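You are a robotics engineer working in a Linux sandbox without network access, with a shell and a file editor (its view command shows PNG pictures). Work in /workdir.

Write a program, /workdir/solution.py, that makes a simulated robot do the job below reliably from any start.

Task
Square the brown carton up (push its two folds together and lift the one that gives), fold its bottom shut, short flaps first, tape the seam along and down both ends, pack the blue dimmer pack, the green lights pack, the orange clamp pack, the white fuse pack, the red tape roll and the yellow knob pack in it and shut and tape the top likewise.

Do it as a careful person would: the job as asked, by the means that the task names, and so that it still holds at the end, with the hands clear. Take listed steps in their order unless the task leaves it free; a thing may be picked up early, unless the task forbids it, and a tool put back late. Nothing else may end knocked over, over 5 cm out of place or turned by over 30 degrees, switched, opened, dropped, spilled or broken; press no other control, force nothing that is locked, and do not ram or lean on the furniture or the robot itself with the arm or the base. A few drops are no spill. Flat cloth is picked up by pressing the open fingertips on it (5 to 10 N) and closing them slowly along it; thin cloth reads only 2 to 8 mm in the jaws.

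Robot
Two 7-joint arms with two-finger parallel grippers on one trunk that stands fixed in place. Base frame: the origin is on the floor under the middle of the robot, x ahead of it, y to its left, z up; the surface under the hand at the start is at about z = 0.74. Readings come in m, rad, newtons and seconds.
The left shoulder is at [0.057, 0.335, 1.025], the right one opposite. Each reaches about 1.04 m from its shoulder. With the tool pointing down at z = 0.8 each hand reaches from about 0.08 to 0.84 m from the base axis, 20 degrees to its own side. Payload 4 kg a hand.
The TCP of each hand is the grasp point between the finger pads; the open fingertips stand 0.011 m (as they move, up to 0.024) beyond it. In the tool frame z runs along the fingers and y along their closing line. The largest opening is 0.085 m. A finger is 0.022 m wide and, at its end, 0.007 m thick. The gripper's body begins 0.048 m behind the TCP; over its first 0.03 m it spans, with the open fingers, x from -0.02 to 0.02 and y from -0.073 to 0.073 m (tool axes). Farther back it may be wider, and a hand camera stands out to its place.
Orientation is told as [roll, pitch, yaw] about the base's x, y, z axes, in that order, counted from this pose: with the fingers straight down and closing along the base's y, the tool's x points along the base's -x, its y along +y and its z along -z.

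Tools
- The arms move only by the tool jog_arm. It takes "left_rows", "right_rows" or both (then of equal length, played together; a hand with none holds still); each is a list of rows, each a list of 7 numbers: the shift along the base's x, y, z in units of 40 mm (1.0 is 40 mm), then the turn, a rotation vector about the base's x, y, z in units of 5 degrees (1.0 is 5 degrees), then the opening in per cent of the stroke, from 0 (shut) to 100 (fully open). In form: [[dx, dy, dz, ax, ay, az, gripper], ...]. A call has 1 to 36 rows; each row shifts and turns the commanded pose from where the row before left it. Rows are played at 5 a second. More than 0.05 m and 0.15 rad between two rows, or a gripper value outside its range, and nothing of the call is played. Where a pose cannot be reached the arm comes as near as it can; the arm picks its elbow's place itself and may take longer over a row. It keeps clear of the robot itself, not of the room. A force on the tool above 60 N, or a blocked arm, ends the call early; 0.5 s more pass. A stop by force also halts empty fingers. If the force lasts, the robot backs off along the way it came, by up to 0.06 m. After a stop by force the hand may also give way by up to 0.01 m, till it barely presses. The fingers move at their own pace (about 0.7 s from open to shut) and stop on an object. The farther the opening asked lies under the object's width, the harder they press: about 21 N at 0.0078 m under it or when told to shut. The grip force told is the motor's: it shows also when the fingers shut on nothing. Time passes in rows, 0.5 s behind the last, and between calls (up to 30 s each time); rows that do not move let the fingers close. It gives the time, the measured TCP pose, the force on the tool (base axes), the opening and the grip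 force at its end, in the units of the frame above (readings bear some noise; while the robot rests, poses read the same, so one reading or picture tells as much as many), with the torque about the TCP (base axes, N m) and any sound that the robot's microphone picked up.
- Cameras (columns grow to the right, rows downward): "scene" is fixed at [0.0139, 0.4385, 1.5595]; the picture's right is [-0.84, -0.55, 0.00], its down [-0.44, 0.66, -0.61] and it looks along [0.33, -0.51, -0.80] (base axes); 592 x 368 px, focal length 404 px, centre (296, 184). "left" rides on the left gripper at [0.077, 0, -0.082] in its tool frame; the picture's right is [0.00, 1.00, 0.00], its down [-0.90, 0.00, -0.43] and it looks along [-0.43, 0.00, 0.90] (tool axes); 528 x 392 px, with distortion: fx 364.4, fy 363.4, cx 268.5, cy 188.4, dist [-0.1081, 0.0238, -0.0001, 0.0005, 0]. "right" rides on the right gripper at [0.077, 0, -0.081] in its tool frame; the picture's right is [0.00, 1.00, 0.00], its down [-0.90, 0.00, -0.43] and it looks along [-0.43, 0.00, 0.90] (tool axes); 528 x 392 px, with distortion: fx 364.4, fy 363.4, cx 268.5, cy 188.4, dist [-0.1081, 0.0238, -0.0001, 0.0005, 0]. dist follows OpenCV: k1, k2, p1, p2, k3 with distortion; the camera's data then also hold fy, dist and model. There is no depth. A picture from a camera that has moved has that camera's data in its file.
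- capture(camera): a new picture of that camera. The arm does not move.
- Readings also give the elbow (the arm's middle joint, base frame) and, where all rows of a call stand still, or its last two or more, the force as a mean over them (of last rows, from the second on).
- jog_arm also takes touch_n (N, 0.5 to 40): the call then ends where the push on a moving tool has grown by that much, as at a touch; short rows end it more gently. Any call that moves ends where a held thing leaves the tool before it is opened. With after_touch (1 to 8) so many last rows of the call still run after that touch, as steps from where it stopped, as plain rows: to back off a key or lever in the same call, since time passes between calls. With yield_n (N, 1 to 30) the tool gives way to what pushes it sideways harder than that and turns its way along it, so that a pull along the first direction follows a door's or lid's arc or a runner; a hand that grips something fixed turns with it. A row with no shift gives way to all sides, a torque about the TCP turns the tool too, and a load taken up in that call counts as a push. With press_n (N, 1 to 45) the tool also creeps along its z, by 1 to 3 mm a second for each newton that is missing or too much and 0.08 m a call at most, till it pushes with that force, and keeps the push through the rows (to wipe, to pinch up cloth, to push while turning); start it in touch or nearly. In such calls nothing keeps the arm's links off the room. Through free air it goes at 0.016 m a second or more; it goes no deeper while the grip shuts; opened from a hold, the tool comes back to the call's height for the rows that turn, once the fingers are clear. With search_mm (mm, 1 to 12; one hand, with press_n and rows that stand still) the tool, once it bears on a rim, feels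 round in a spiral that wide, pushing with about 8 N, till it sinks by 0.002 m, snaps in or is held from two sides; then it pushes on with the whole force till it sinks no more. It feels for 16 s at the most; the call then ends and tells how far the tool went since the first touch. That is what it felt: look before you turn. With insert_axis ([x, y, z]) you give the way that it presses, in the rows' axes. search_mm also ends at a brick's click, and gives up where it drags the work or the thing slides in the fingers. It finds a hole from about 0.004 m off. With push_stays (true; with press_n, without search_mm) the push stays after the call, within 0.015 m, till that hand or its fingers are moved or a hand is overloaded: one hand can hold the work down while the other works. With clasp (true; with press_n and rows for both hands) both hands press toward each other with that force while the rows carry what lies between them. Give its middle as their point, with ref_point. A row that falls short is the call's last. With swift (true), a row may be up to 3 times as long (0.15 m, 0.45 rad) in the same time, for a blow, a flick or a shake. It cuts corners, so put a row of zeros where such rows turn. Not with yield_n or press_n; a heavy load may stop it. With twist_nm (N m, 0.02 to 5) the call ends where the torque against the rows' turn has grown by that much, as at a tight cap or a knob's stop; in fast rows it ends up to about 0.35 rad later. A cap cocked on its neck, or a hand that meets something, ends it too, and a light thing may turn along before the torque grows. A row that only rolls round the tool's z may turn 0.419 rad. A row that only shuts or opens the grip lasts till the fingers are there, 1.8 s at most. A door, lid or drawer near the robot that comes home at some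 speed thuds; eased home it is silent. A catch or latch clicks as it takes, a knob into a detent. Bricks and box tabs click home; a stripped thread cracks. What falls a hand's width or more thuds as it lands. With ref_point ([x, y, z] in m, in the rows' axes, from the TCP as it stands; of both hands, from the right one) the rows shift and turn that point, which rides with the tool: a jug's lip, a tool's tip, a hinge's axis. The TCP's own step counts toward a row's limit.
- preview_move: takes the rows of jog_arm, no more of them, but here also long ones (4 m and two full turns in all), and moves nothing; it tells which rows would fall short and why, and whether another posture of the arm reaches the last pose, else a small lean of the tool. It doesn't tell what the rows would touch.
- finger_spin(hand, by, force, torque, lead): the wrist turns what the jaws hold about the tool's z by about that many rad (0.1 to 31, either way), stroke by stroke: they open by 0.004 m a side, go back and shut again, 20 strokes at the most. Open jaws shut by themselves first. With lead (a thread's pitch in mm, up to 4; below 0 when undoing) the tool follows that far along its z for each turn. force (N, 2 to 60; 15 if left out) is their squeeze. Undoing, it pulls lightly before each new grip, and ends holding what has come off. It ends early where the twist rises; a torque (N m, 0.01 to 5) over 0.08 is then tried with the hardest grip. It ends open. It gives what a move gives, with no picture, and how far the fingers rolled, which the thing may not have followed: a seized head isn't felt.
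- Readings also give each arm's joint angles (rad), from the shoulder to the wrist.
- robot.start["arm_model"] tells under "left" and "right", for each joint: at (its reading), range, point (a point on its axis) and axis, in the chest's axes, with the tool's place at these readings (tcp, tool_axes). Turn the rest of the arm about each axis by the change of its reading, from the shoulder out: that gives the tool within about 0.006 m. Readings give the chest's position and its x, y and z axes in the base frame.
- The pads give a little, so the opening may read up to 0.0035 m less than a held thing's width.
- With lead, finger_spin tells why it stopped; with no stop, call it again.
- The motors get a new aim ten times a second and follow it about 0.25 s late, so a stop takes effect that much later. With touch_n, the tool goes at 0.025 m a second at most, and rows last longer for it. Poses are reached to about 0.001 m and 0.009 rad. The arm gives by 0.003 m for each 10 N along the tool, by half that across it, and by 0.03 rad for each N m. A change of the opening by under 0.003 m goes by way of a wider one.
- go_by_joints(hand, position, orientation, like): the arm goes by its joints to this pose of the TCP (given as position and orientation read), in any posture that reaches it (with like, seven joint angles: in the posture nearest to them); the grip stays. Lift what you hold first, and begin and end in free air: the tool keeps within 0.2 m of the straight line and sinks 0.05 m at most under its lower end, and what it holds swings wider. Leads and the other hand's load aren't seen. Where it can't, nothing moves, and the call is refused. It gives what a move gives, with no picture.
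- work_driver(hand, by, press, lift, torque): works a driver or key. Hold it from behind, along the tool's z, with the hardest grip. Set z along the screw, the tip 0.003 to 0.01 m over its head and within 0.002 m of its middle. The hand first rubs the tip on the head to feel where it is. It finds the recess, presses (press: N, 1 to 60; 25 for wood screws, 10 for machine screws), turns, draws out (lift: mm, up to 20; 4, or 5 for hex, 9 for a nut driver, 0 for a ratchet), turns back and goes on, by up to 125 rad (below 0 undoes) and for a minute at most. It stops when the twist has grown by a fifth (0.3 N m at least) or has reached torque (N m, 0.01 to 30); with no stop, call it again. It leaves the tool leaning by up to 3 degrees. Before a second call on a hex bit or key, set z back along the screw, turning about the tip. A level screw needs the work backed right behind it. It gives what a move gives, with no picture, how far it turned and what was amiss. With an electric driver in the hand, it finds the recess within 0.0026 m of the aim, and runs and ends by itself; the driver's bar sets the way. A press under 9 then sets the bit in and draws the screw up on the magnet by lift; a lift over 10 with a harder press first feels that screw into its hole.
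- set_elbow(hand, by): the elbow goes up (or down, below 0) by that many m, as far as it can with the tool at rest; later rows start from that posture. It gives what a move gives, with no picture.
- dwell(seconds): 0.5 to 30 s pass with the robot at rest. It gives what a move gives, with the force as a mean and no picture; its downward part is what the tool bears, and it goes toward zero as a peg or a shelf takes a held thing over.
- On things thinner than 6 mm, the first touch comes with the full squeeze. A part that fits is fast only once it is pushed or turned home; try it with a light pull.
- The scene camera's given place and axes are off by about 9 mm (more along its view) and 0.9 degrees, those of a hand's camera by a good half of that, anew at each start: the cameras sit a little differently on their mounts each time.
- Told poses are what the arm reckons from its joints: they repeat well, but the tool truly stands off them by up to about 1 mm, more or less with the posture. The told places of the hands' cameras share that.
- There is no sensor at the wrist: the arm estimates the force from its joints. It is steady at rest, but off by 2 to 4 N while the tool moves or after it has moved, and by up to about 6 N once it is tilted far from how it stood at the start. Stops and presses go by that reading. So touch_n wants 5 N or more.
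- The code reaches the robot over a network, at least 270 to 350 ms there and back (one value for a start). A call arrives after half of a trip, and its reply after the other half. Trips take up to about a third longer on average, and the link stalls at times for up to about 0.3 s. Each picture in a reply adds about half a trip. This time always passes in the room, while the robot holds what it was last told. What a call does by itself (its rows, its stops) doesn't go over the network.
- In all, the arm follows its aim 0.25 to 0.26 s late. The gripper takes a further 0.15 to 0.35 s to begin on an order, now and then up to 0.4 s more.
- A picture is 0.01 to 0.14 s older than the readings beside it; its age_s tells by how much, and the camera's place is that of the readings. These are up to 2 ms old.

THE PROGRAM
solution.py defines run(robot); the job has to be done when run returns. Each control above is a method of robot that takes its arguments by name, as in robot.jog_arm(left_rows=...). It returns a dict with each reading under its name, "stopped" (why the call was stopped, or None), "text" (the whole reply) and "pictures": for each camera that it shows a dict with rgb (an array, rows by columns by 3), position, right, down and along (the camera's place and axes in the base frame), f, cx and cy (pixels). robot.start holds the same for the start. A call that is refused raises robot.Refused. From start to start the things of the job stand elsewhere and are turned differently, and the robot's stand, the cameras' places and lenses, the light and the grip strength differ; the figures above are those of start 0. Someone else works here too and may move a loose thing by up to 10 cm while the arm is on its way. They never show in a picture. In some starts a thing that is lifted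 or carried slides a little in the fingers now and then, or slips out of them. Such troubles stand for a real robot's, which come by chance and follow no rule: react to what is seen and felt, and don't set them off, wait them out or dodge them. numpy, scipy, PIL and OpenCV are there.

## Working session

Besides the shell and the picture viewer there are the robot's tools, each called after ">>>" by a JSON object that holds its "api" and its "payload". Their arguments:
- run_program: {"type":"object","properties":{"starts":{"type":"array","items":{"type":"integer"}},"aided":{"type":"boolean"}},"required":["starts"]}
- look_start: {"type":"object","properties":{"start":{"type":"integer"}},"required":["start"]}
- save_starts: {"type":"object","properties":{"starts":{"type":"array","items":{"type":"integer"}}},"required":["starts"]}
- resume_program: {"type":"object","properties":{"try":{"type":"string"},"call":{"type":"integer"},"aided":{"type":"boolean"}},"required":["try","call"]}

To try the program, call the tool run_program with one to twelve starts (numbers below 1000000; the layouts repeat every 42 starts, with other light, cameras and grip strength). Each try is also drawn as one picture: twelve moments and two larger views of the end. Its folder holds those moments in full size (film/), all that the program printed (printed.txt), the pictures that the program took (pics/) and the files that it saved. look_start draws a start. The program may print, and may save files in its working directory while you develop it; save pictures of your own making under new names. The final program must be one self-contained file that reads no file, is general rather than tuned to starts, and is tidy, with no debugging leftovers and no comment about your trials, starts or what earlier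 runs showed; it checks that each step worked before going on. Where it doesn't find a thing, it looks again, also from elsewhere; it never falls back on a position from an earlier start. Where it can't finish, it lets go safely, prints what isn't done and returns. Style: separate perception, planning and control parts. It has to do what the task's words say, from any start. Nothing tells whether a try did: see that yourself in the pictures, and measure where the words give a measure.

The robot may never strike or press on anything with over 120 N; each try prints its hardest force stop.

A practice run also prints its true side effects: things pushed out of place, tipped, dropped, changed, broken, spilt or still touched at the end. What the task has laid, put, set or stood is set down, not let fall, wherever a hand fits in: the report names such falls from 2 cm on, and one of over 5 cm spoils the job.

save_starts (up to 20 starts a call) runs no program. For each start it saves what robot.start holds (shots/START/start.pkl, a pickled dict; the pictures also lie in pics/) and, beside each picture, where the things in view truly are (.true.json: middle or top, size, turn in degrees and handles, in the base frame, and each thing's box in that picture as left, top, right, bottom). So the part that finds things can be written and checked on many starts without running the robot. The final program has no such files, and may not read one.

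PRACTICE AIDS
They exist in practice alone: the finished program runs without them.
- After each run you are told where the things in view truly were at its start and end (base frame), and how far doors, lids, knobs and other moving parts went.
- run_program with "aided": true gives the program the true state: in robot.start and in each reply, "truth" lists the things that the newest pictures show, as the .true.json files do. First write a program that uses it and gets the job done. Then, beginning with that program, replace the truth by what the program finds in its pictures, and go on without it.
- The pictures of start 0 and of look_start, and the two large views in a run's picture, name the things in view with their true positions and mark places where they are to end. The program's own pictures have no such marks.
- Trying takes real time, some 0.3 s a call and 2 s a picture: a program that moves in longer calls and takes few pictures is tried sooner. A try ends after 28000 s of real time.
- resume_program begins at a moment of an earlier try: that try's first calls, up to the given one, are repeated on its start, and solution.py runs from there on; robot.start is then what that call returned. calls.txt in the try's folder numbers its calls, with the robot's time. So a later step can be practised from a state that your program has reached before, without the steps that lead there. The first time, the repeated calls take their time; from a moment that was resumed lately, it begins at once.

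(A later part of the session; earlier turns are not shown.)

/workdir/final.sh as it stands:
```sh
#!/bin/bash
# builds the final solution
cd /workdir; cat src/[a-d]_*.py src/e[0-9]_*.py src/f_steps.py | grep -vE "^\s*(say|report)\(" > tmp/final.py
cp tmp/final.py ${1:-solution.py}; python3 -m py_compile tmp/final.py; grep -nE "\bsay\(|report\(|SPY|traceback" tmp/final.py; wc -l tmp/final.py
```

View /workdir/tmp/chk_0.png

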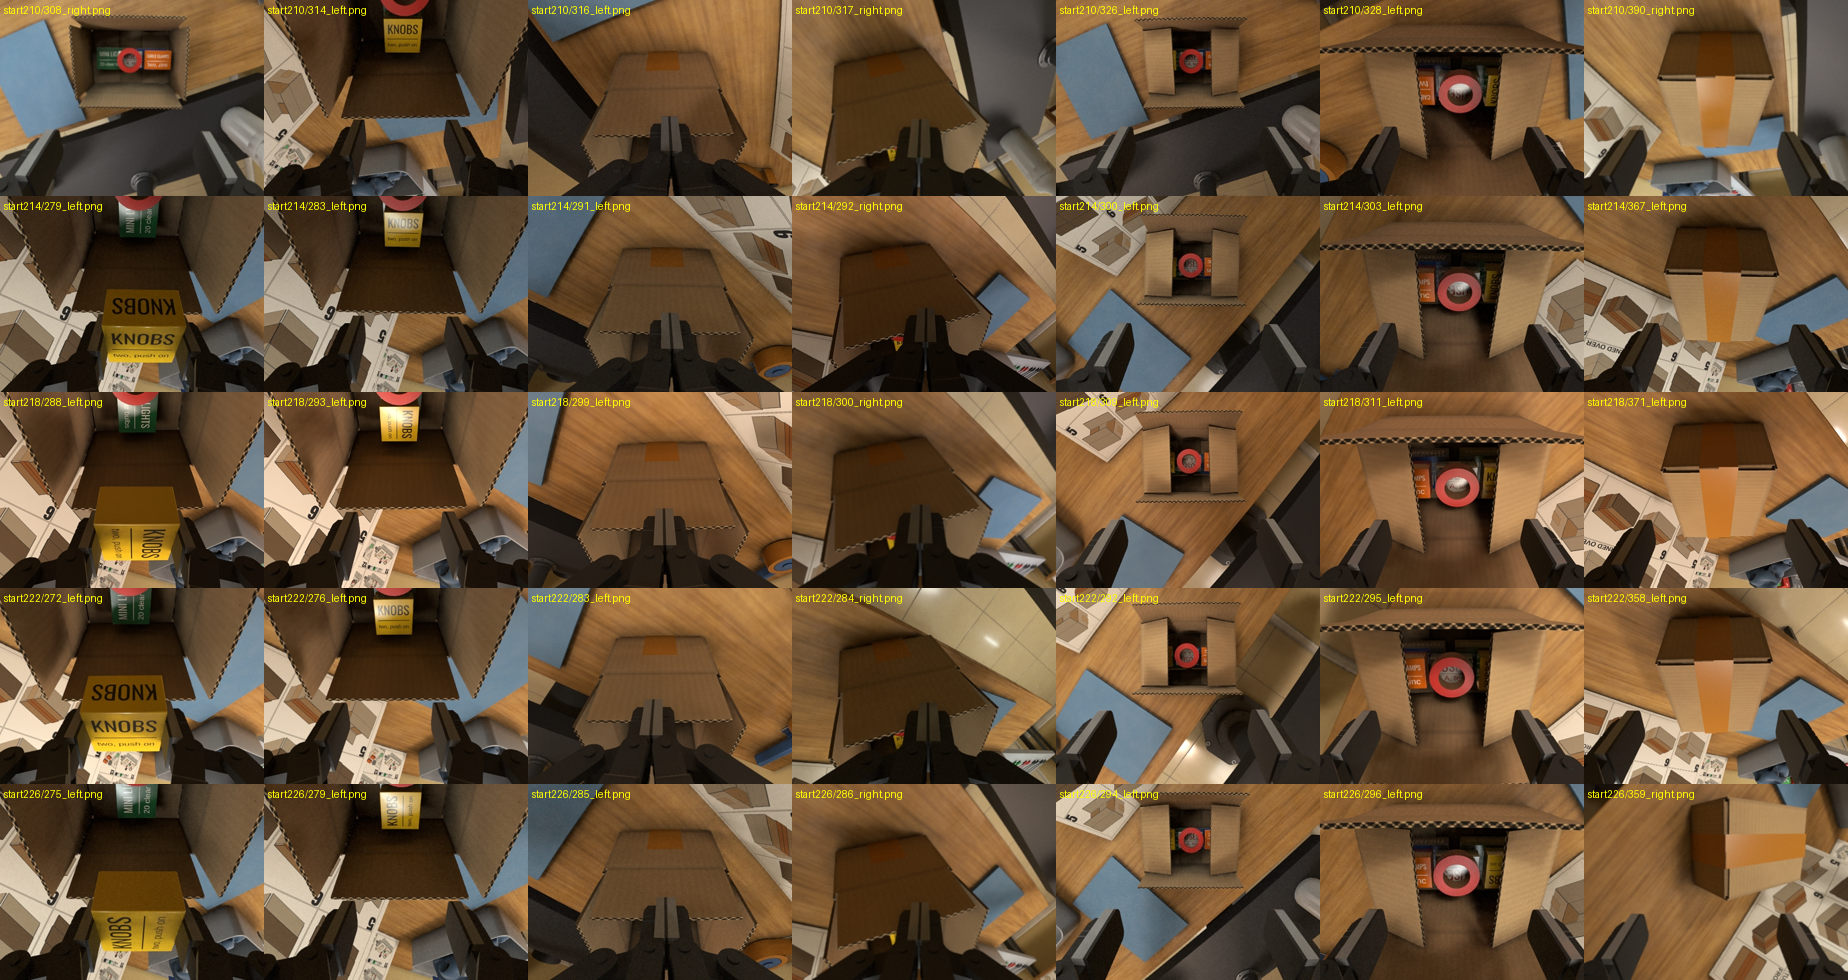

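View /workdir/tmp/chk_1.png

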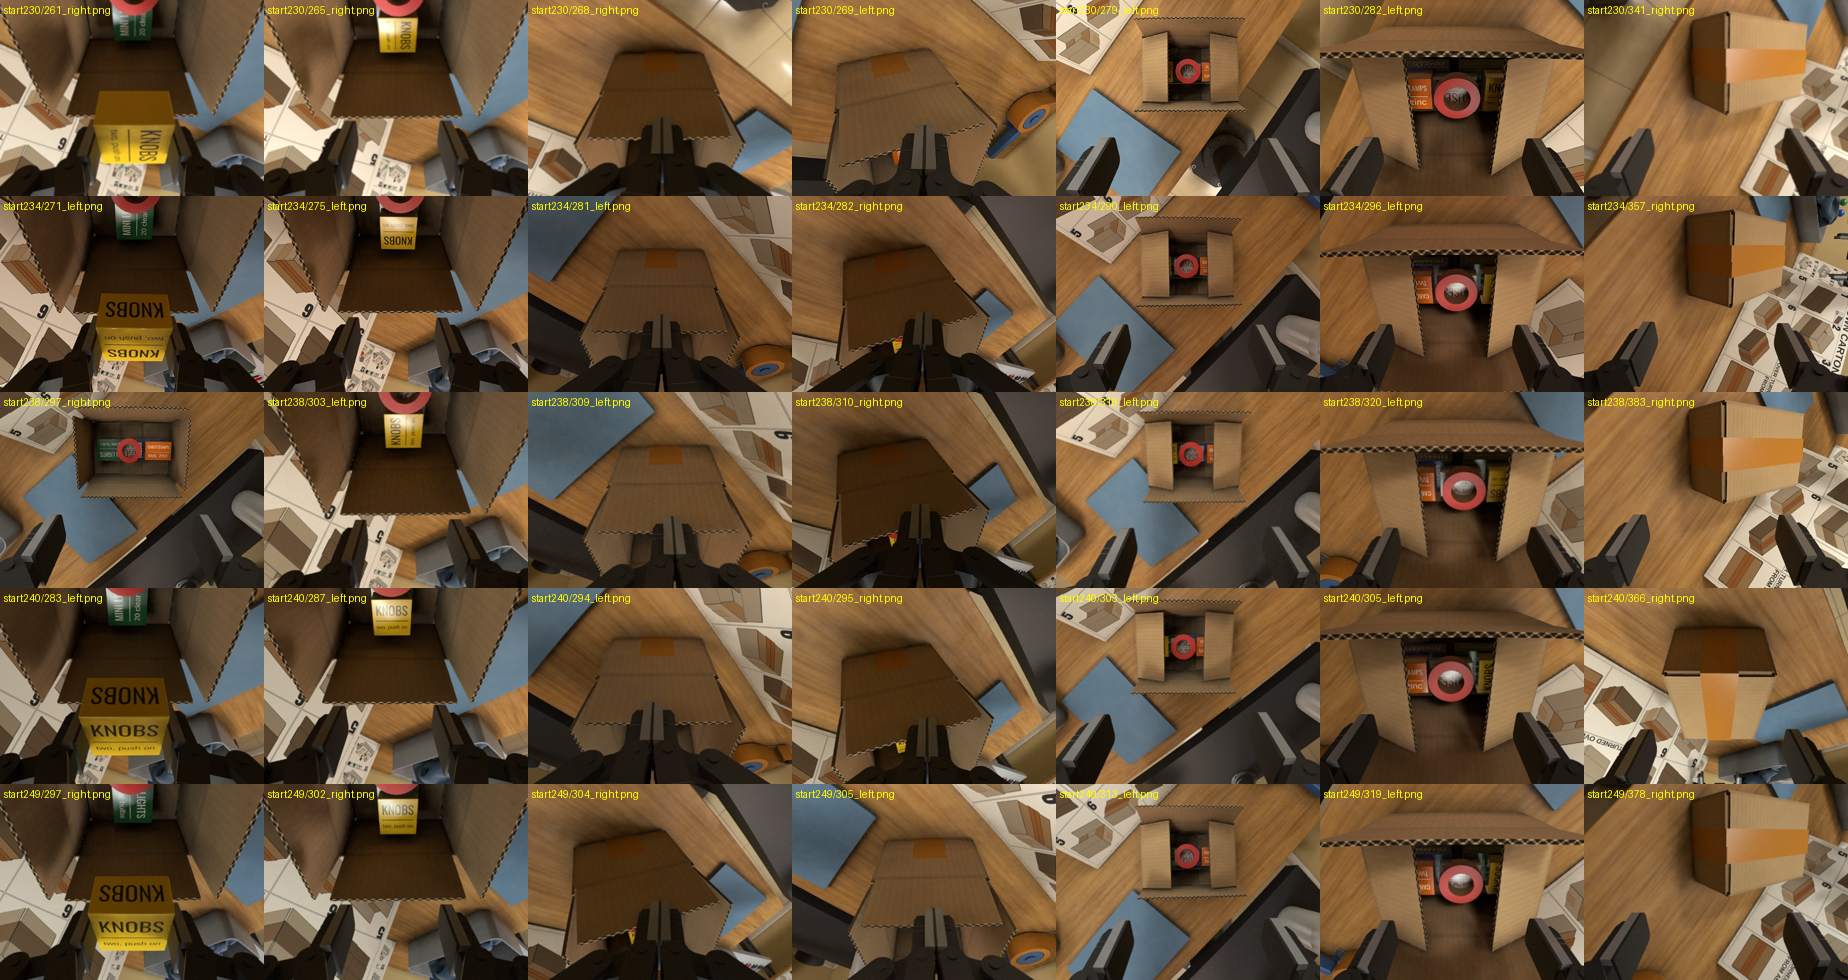

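```bash
cd /workdir && grep -n "TIPS" src/*.py solution.py | grep -v "_TIPS\|TIPS_"; sed -n 1,300p src/f_steps.py
```

```text
src/b_planning.py:13:TIPS = slice(ARM.stop + len(HAND_BALLS) - 3, ARM.stop + len(HAND_BALLS) - 1)
solution.py:248:TIPS = slice(ARM.stop + len(HAND_BALLS) - 3, ARM.stop + len(HAND_BALLS) - 1)


# ---------------------------------------------------------------- the steps

TRIES = 3
Loan = namedtuple('Loan', 'thing home way opening')     # a thing in a hand, where it belongs, and how to set it down there


class Workplace:
    """What is known of where the things are, and the looking and reaching that all steps share."""

    def __init__(self, robot):
        self.room = Room()
        self.planner = Planner(robot.start, self.room)
        self.arms = Arms(robot, self.planner)
        self.flaws = dict.fromkeys(HANDS, Flaws())
        self.poses, self.homes = {}, {}                     # where the things are, and where they were at first
        self.carton, self.shape = FLAT, usual_shape(FLAT)
        self.sight, self.fit = None, None                   # the view in which a thing was last found, and how well
        self.spot = None                                    # where the carton is to stand while it is worked on
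        self.loan = None
        self.disorder = False                               # whether a good has fallen into the carton out of its place

    @property
    def box(self):
        return self.poses['carton']

    def note(self, thing, pose, shape=None):
        self.poses[thing.name] = pose
        self.room.put(thing.name, pose @ frame(thing.middle), thing.size)
        if thing.name == 'carton':
            self.carton, self.shape = thing, usual_shape(thing) if shape is None else shape

    def free_hands(self):
        return [hand for hand in HANDS if hand not in self.arms.holding]

    def park(self, *hands):
        for hand in hands:
            self.arms.approach(parking(hand, place(self.poses.get('carton', frame()))), opening=None if hand in self.arms.holding else STROKE)

    def approach(self, moves, touches=(), opening=None, busy=()):
        """Go to the start of a move; if there is no way, get the free hands out of the way first."""
        ways = self.arms.approach(moves, touches, opening)
        if ways is None:
            self.park(*(hand for hand in self.free_hands() if hand not in busy))
            ways = self.arms.approach(moves, touches, opening)
        if ways is None:
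            raise NoWay('the arms find no way to do it')
        return ways

    # -------- looking

    def view(self, camera):
        arms = self.arms
        view = View(arms.picture(camera), self.flaws[camera])
        for hand in HANDS:
            if hand == camera:
                for corners in finger_hulls(arms.width(hand)):
                    view.hide_hull(apply(arms.pose(hand), corners))
            else:
                view.hide_balls(self.planner.chains[hand].balls(arms.joints(hand), arms.load[hand]))
        return view

    def look_down(self, point, distance, yaw, hands=HANDS):
        hand, = self.approach([viewing(h, point, distance, yaw) for h in hands if h in self.free_hands()], opening=STROKE)
        return self.view(hand)

    def look_at(self, thing, pose, hands=HANDS, attempt=0):
        """A view from above of a thing at a pose; each further attempt is from elsewhere, and takes in more."""
        point = vec(*apply(pose, thing.middle)[:2], apply(pose, thing.corners).max(0)[2])
        distance = 0.18 + 0.7 * thing.size.max() + 0.03 * attempt
        return self.look_down(point, distance, yaw_of(pose) + 90 * (thing is FLAT) + 40 * attempt, hands)

    def find(self, thing, hands=HANDS, turn=25):
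        """Look where the thing should be; what is not as expected has to be borne out by a look from elsewhere."""
        near, views = self.poses[thing.name], []
        for attempt in range(TRIES + 2):
            views = views[-1:] + [self.look_at(thing, near, hands, attempt)]
            fit = locate(thing, views, near, (0.115 + 0.03 * attempt,) * 2, min(90, turn + 15 * attempt))
            if fit:
                self.note(thing, fit.pose, fit.shape)
                if fit.seen > 0.7 and distance_of(thing, fit.pose, near) < 0.02:
                    self.sight, self.fit = views[-1], fit
                    return fit.pose
                near = fit.pose
        raise Trouble(f'the {thing.name} is not to be seen as it should be')

    def search(self, thing):
        """Look over the table for a thing that has slipped away, from where the hand was on."""
        def look(point, distance, yaw):
            view = self.look_down(point, distance + 0.5 * thing.size.max(), yaw)
            view.hide_hull(apply(self.box, self.carton.corners))
            return view

        fall = vec(*place(self.arms.last_held)[:2], TABLE_Z)
        grid = [vec(self.room.front_x + x, self.room.wall_y + y, TABLE_Z) for x in (0.1, 0.28) for y in np.arange(0.12, 1.0, 0.17)]
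        spots = [fall] + sorted(grid, key=lambda spot: norm(spot - fall))[:7]
        for spot in (spot for spot in spots if outside(self.carton, self.box, spot) > 0.02):
            with contextlib.suppress(Trouble):
                fit = locate_fallen(thing, [look(spot, 0.3, 90)], spot, 0.15)
                if fit:
                    spot = apply(fit.pose, thing.middle)
                    away = unit((spot - place(self.box)) * (1, 1, 0))
                    views = [look(spot + rz(a) @ away * 0.07, 0.22, atan2(away[1], away[0]) + a) for a in (60, -60)]
                    fit = locate_fallen(thing, views, spot, 0.03)
                if fit:
                    self.note(thing, fit.pose)
                    return fit.pose
        raise Trouble(f'the {thing.name} has slipped away and is not to be found')

    def reach_for(self, thing, moves, touches, opening, hands=HANDS):
        """Go to the start of the move that `moves` lays out for the thing's pose, and see that it is still there."""
        exact = tolerance = 0.011 if isinstance(thing, Carton) else 0.006
        for _ in range(TRIES + 1):
            pose = self.poses[thing.name]
            ways = self.approach(moves(pose), touches, opening)
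            views = [self.view(hand) for hand in ways if hand in self.free_hands()]
            moved = moved_by(thing, views, pose, self.shape if thing.name == 'carton' else ())
            if moved <= tolerance:
                return ways
            if distance_of(thing, self.find(thing, hands), pose) < 0.7 * exact:
                tolerance = moved + exact       # it only seemed so from close by
        raise Trouble(f'the {thing.name} does not stay in its place')

    def survey(self):
        """Look over the table from many sides, which also tells the flaws of the hands' cameras; note what stands on it."""
        views = {hand: [] for hand in HANDS}

        def look(**sights):
            moves = {hand: surveying((x, y, TABLE_Z), yaw, pitch) for hand, (x, y, yaw, pitch) in sights.items()}
            both = self.arms.approach(moves, opening=STROKE)
            for hand in moves:
                if both or self.arms.approach({hand: moves[hand]}, opening=STROKE):
                    views[hand].append(self.view(hand))

        def find_table(calibrated=False):
            for hand in HANDS:
                self.flaws[hand] = Flaws(mount_error(views[hand]) if calibrated else np.eye(4), white_of(hand, views[hand]))
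                for view in views[hand]:
                    view.allow_for(self.flaws[hand])
            seen = views['left'] + views['right']
            front = table_front(seen)
            end = front and table_end(seen, front)
            if end:
                self.room.front_x, self.room.wall_y = front, end + 0.02
            return bool(end)

        for ahead in (0.0, 0.12, 0.24):
            look(left=(0.4 + ahead, 0.06, 0, 0), right=(0.4 + ahead, -0.37, 0, 0))
            look(left=(0.32 + ahead, 0.06, 180, 10), right=(0.38 + ahead, -0.7, -90, -18))
            look(right=(0.32 + ahead, -0.42, 180, 10))
            if find_table():
                break
        else:
            raise Trouble("the table's corner is not to be seen")
        for yaw, pitch in ((90, 0), (180, 10), (-90, 0), (0, -20)):
            x, y = self.room.front_x + 0.2, self.room.wall_y
            look(left=(x, y + 0.83, yaw, pitch), right=(x, y + 0.36, -yaw, pitch))
        find_table(calibrated=True)
        self.find_things(views['left'][-5:], views['right'][-5:])

    def find_things(self, left, right):
        """Go through the views of each side for what stands there; what they don't show gets a look of its own."""
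        def spot(thing, views, near, reach, turn):
            fit = locate(thing, views, near, reach, turn)
            self.note(thing, fit.pose if fit else near)
            return fit.pose if fit else self.find(thing, turn=turn)

        x, y = self.room.front_x, self.room.wall_y
        self.room.put('clutter', frame((x + 0.45, y + 1.2, TABLE_Z)), (0.34, 0.44, 0.18))
        leaflet = spot(LEAFLET, left + right, stand(x + 0.36, y + 0.53, 0, LEAFLET), (0.1, 0.15), 20)
        self.room.put(LEAFLET.name, leaflet @ frame(R=ry(LEAN)) @ frame((0.06, 0, 0.14)), (0.12, 0.44, 0.34))
        spot(FLAT, left + right, stand(x + 0.18, y + 0.62, 0, FLAT), (0.12, 0.2), 40)
        spot(GUN, right, stand(x + 0.35, y + 0.2, 0, GUN), (0.15, 0.17), 45)
        board = spot(GOODS_BOARD, left, stand(x + 0.18, y + 0.87, 45, GOODS_BOARD), (0.13, 0.17), 90)
        for good in GOODS:
            spot(good, left, stand(*place(board)[:2], 0, good, TABLE_Z + BOARD), (0.17, 0.17), 90)
        self.homes = dict(self.poses)

    # -------- choosing where to work

    def clearance(self, thing, pose):
        """Cost of the thing standing so near to other things, or to the table's edge."""
        points = apply(pose, thing.low + thing.size * np.array(list(itertools.product(np.linspace(0, 1, 5), repeat=3))))
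        gap = self.room.gap(np.column_stack([points, np.zeros(len(points))]), ('table', 'carton')).min()
        return shortfall(gap, 0.04, 0.008, 0.03) + shortfall(points[:, 0].min() - self.room.front_x, 0.025, -0.01, 0.03)

    def easiest(self, thing, spots, costs, count=1):
        """The best spots for the carton: `costs` yields, part by part, the cost of the work at a spot."""
        best = []
        for pose in spots:
            total, bound = self.clearance(thing, pose), best[-1][0] if len(best) == count else BARRED
            for cost in costs(pose) if total < bound else ():
                total += cost
                if total >= bound:
                    break
            if total < bound:
                best = sorted(best + [(total, pose)], key=lambda pair: pair[0])[:count]
        if not best:
            raise Trouble('there is no room on the table that the arms reach')
        return [pose for _, pose in best]

    def spots(self, thing, yaws):
        xs = self.room.front_x + np.arange(0.1, 0.3, 0.02)
        ys = self.room.wall_y + np.arange(0.38, 0.72, 0.025)
        return [stand(x, y, yaw, thing) for x in xs for y in ys for yaw in yaws]

    def station(self, thing):
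        """Where the carton is best shut and taped."""
        tape = taping()
        moves = [short_flaps(self.shape, thing is TUBE), straddling(), steadying(), long_flaps(self.shape),
                 reaching_sides() if thing is TUBE else keeping_short_flaps()]

        def costs(pose):
            if thing is OPEN:
                yield max(shortfall(outside(thing, pose, place(self.poses[good.name])), 0.11, 0.05, 0.04) for good in GOODS)
            yield 2 * self.planner.ease_of(placed(tape, pose), ('carton', 'tape gun'), GUN_LOAD)
            for move in moves:
                yield self.planner.ease_of(placed(move, pose), ('carton',))

        return min(self.easiest(thing, self.spots(thing, range(0, 71, 5)), costs, 12), key=lambda pose: sum(costs(pose)) + self.tape_cost(pose))

    def tape_cost(self, pose):
        return self.planner.rate_pair(placed(starting_tape(), pose), ('carton', 'tape gun'), {'left': NO_LOAD, 'right': GUN_LOAD})

    # -------- holding things, and mishaps

    def grip(self, ways, width, opening=0):
        """Come down round a thing from above, and shut the fingers on it."""
        hand, = ways
        self.arms.follow(ways, 'above').play()
        if self.arms.follow(ways, 'grip', 0.05).play(touch_n=12):
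            raise Trouble('the fingers meet something on their way down')
        self.arms.grasp(hand, width, opening)
        report(self.arms, 'gripped')

    def slipped(self, thing):
        """Whether the thing was taken up, and has not been seen to its place since."""
        return self.loan is not None and self.loan.thing is thing

    def put_back(self):
        """Set what a hand holds down where it belongs."""
        arms = self.arms
        for hand in list(arms.holding):
            thing, home, way, opening = self.loan
            ways = self.approach({hand: [way]}, ('table', thing.name, *AMONG_GOODS))
            arms.follow(ways, 'above', 0.12).follow(ways, 'lower', 0.04)
            arms.release(hand, opening)
            arms.follow(ways, 'clear').play()
            self.note(thing, home)
            self.loan = None

    def recover(self):
        with contextlib.suppress(Lost):
            self.arms.draw_back()
            self.put_back()

    def give_up(self):
        """Leave the hands empty and clear; what can't be put back is lowered till it rests."""
        with contextlib.suppress(Trouble):
            self.recover()
        with contextlib.suppress(Trouble):
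            for hand in list(self.arms.holding):
                aim = self.arms.aim[hand]
                self.arms.move({hand: raised(aim, TABLE_Z - place(aim)[2])}, 0.05, touch_n=8)
                self.arms.release(hand, STROKE)
                self.arms.draw_back()
            self.park(*HANDS)

    @contextlib.contextmanager
    def changing(self, thing, goal, check=None):
        """Round a move that is to leave the carton as `thing` at `goal`; afterwards, see that it has."""
        def unlike_before():
            rival = before is not thing and locate(before, [self.sight], was, (0.115, 0.115), 25)
            if rival and rival.edges > self.fit.edges + 0.05:
                raise Trouble('the carton is still as it was')

        before, was = self.carton, self.box
        try:
            yield
        except Trouble as trouble:
            print(f'A move was cut short: {trouble}.')
            self.recover()
        self.note(thing, goal)
        try:
            self.find(thing)
            (check or unlike_before)()
        except Trouble:
            self.note(before, was)
            raise


class Job(Workplace):
    """The steps of the job. Each sees to it that it worked, and can be taken up again after a mishap."""

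    # -------- squaring and moving the carton

    def lay_ready(self):
        """Slide the flat carton to where there is room to square it."""
        move = squaring()
```

```bash
cd /workdir && sed -i '/^TIPS = slice/d' src/b_planning.py && ./final.sh && diff old/final78.py solution.py; python3 -m py_compile solution.py && echo ok
```

```text
2430 tmp/final.py
248d247
< TIPS = slice(ARM.stop + len(HAND_BALLS) - 3, ARM.stop + len(HAND_BALLS) - 1)
ok
```

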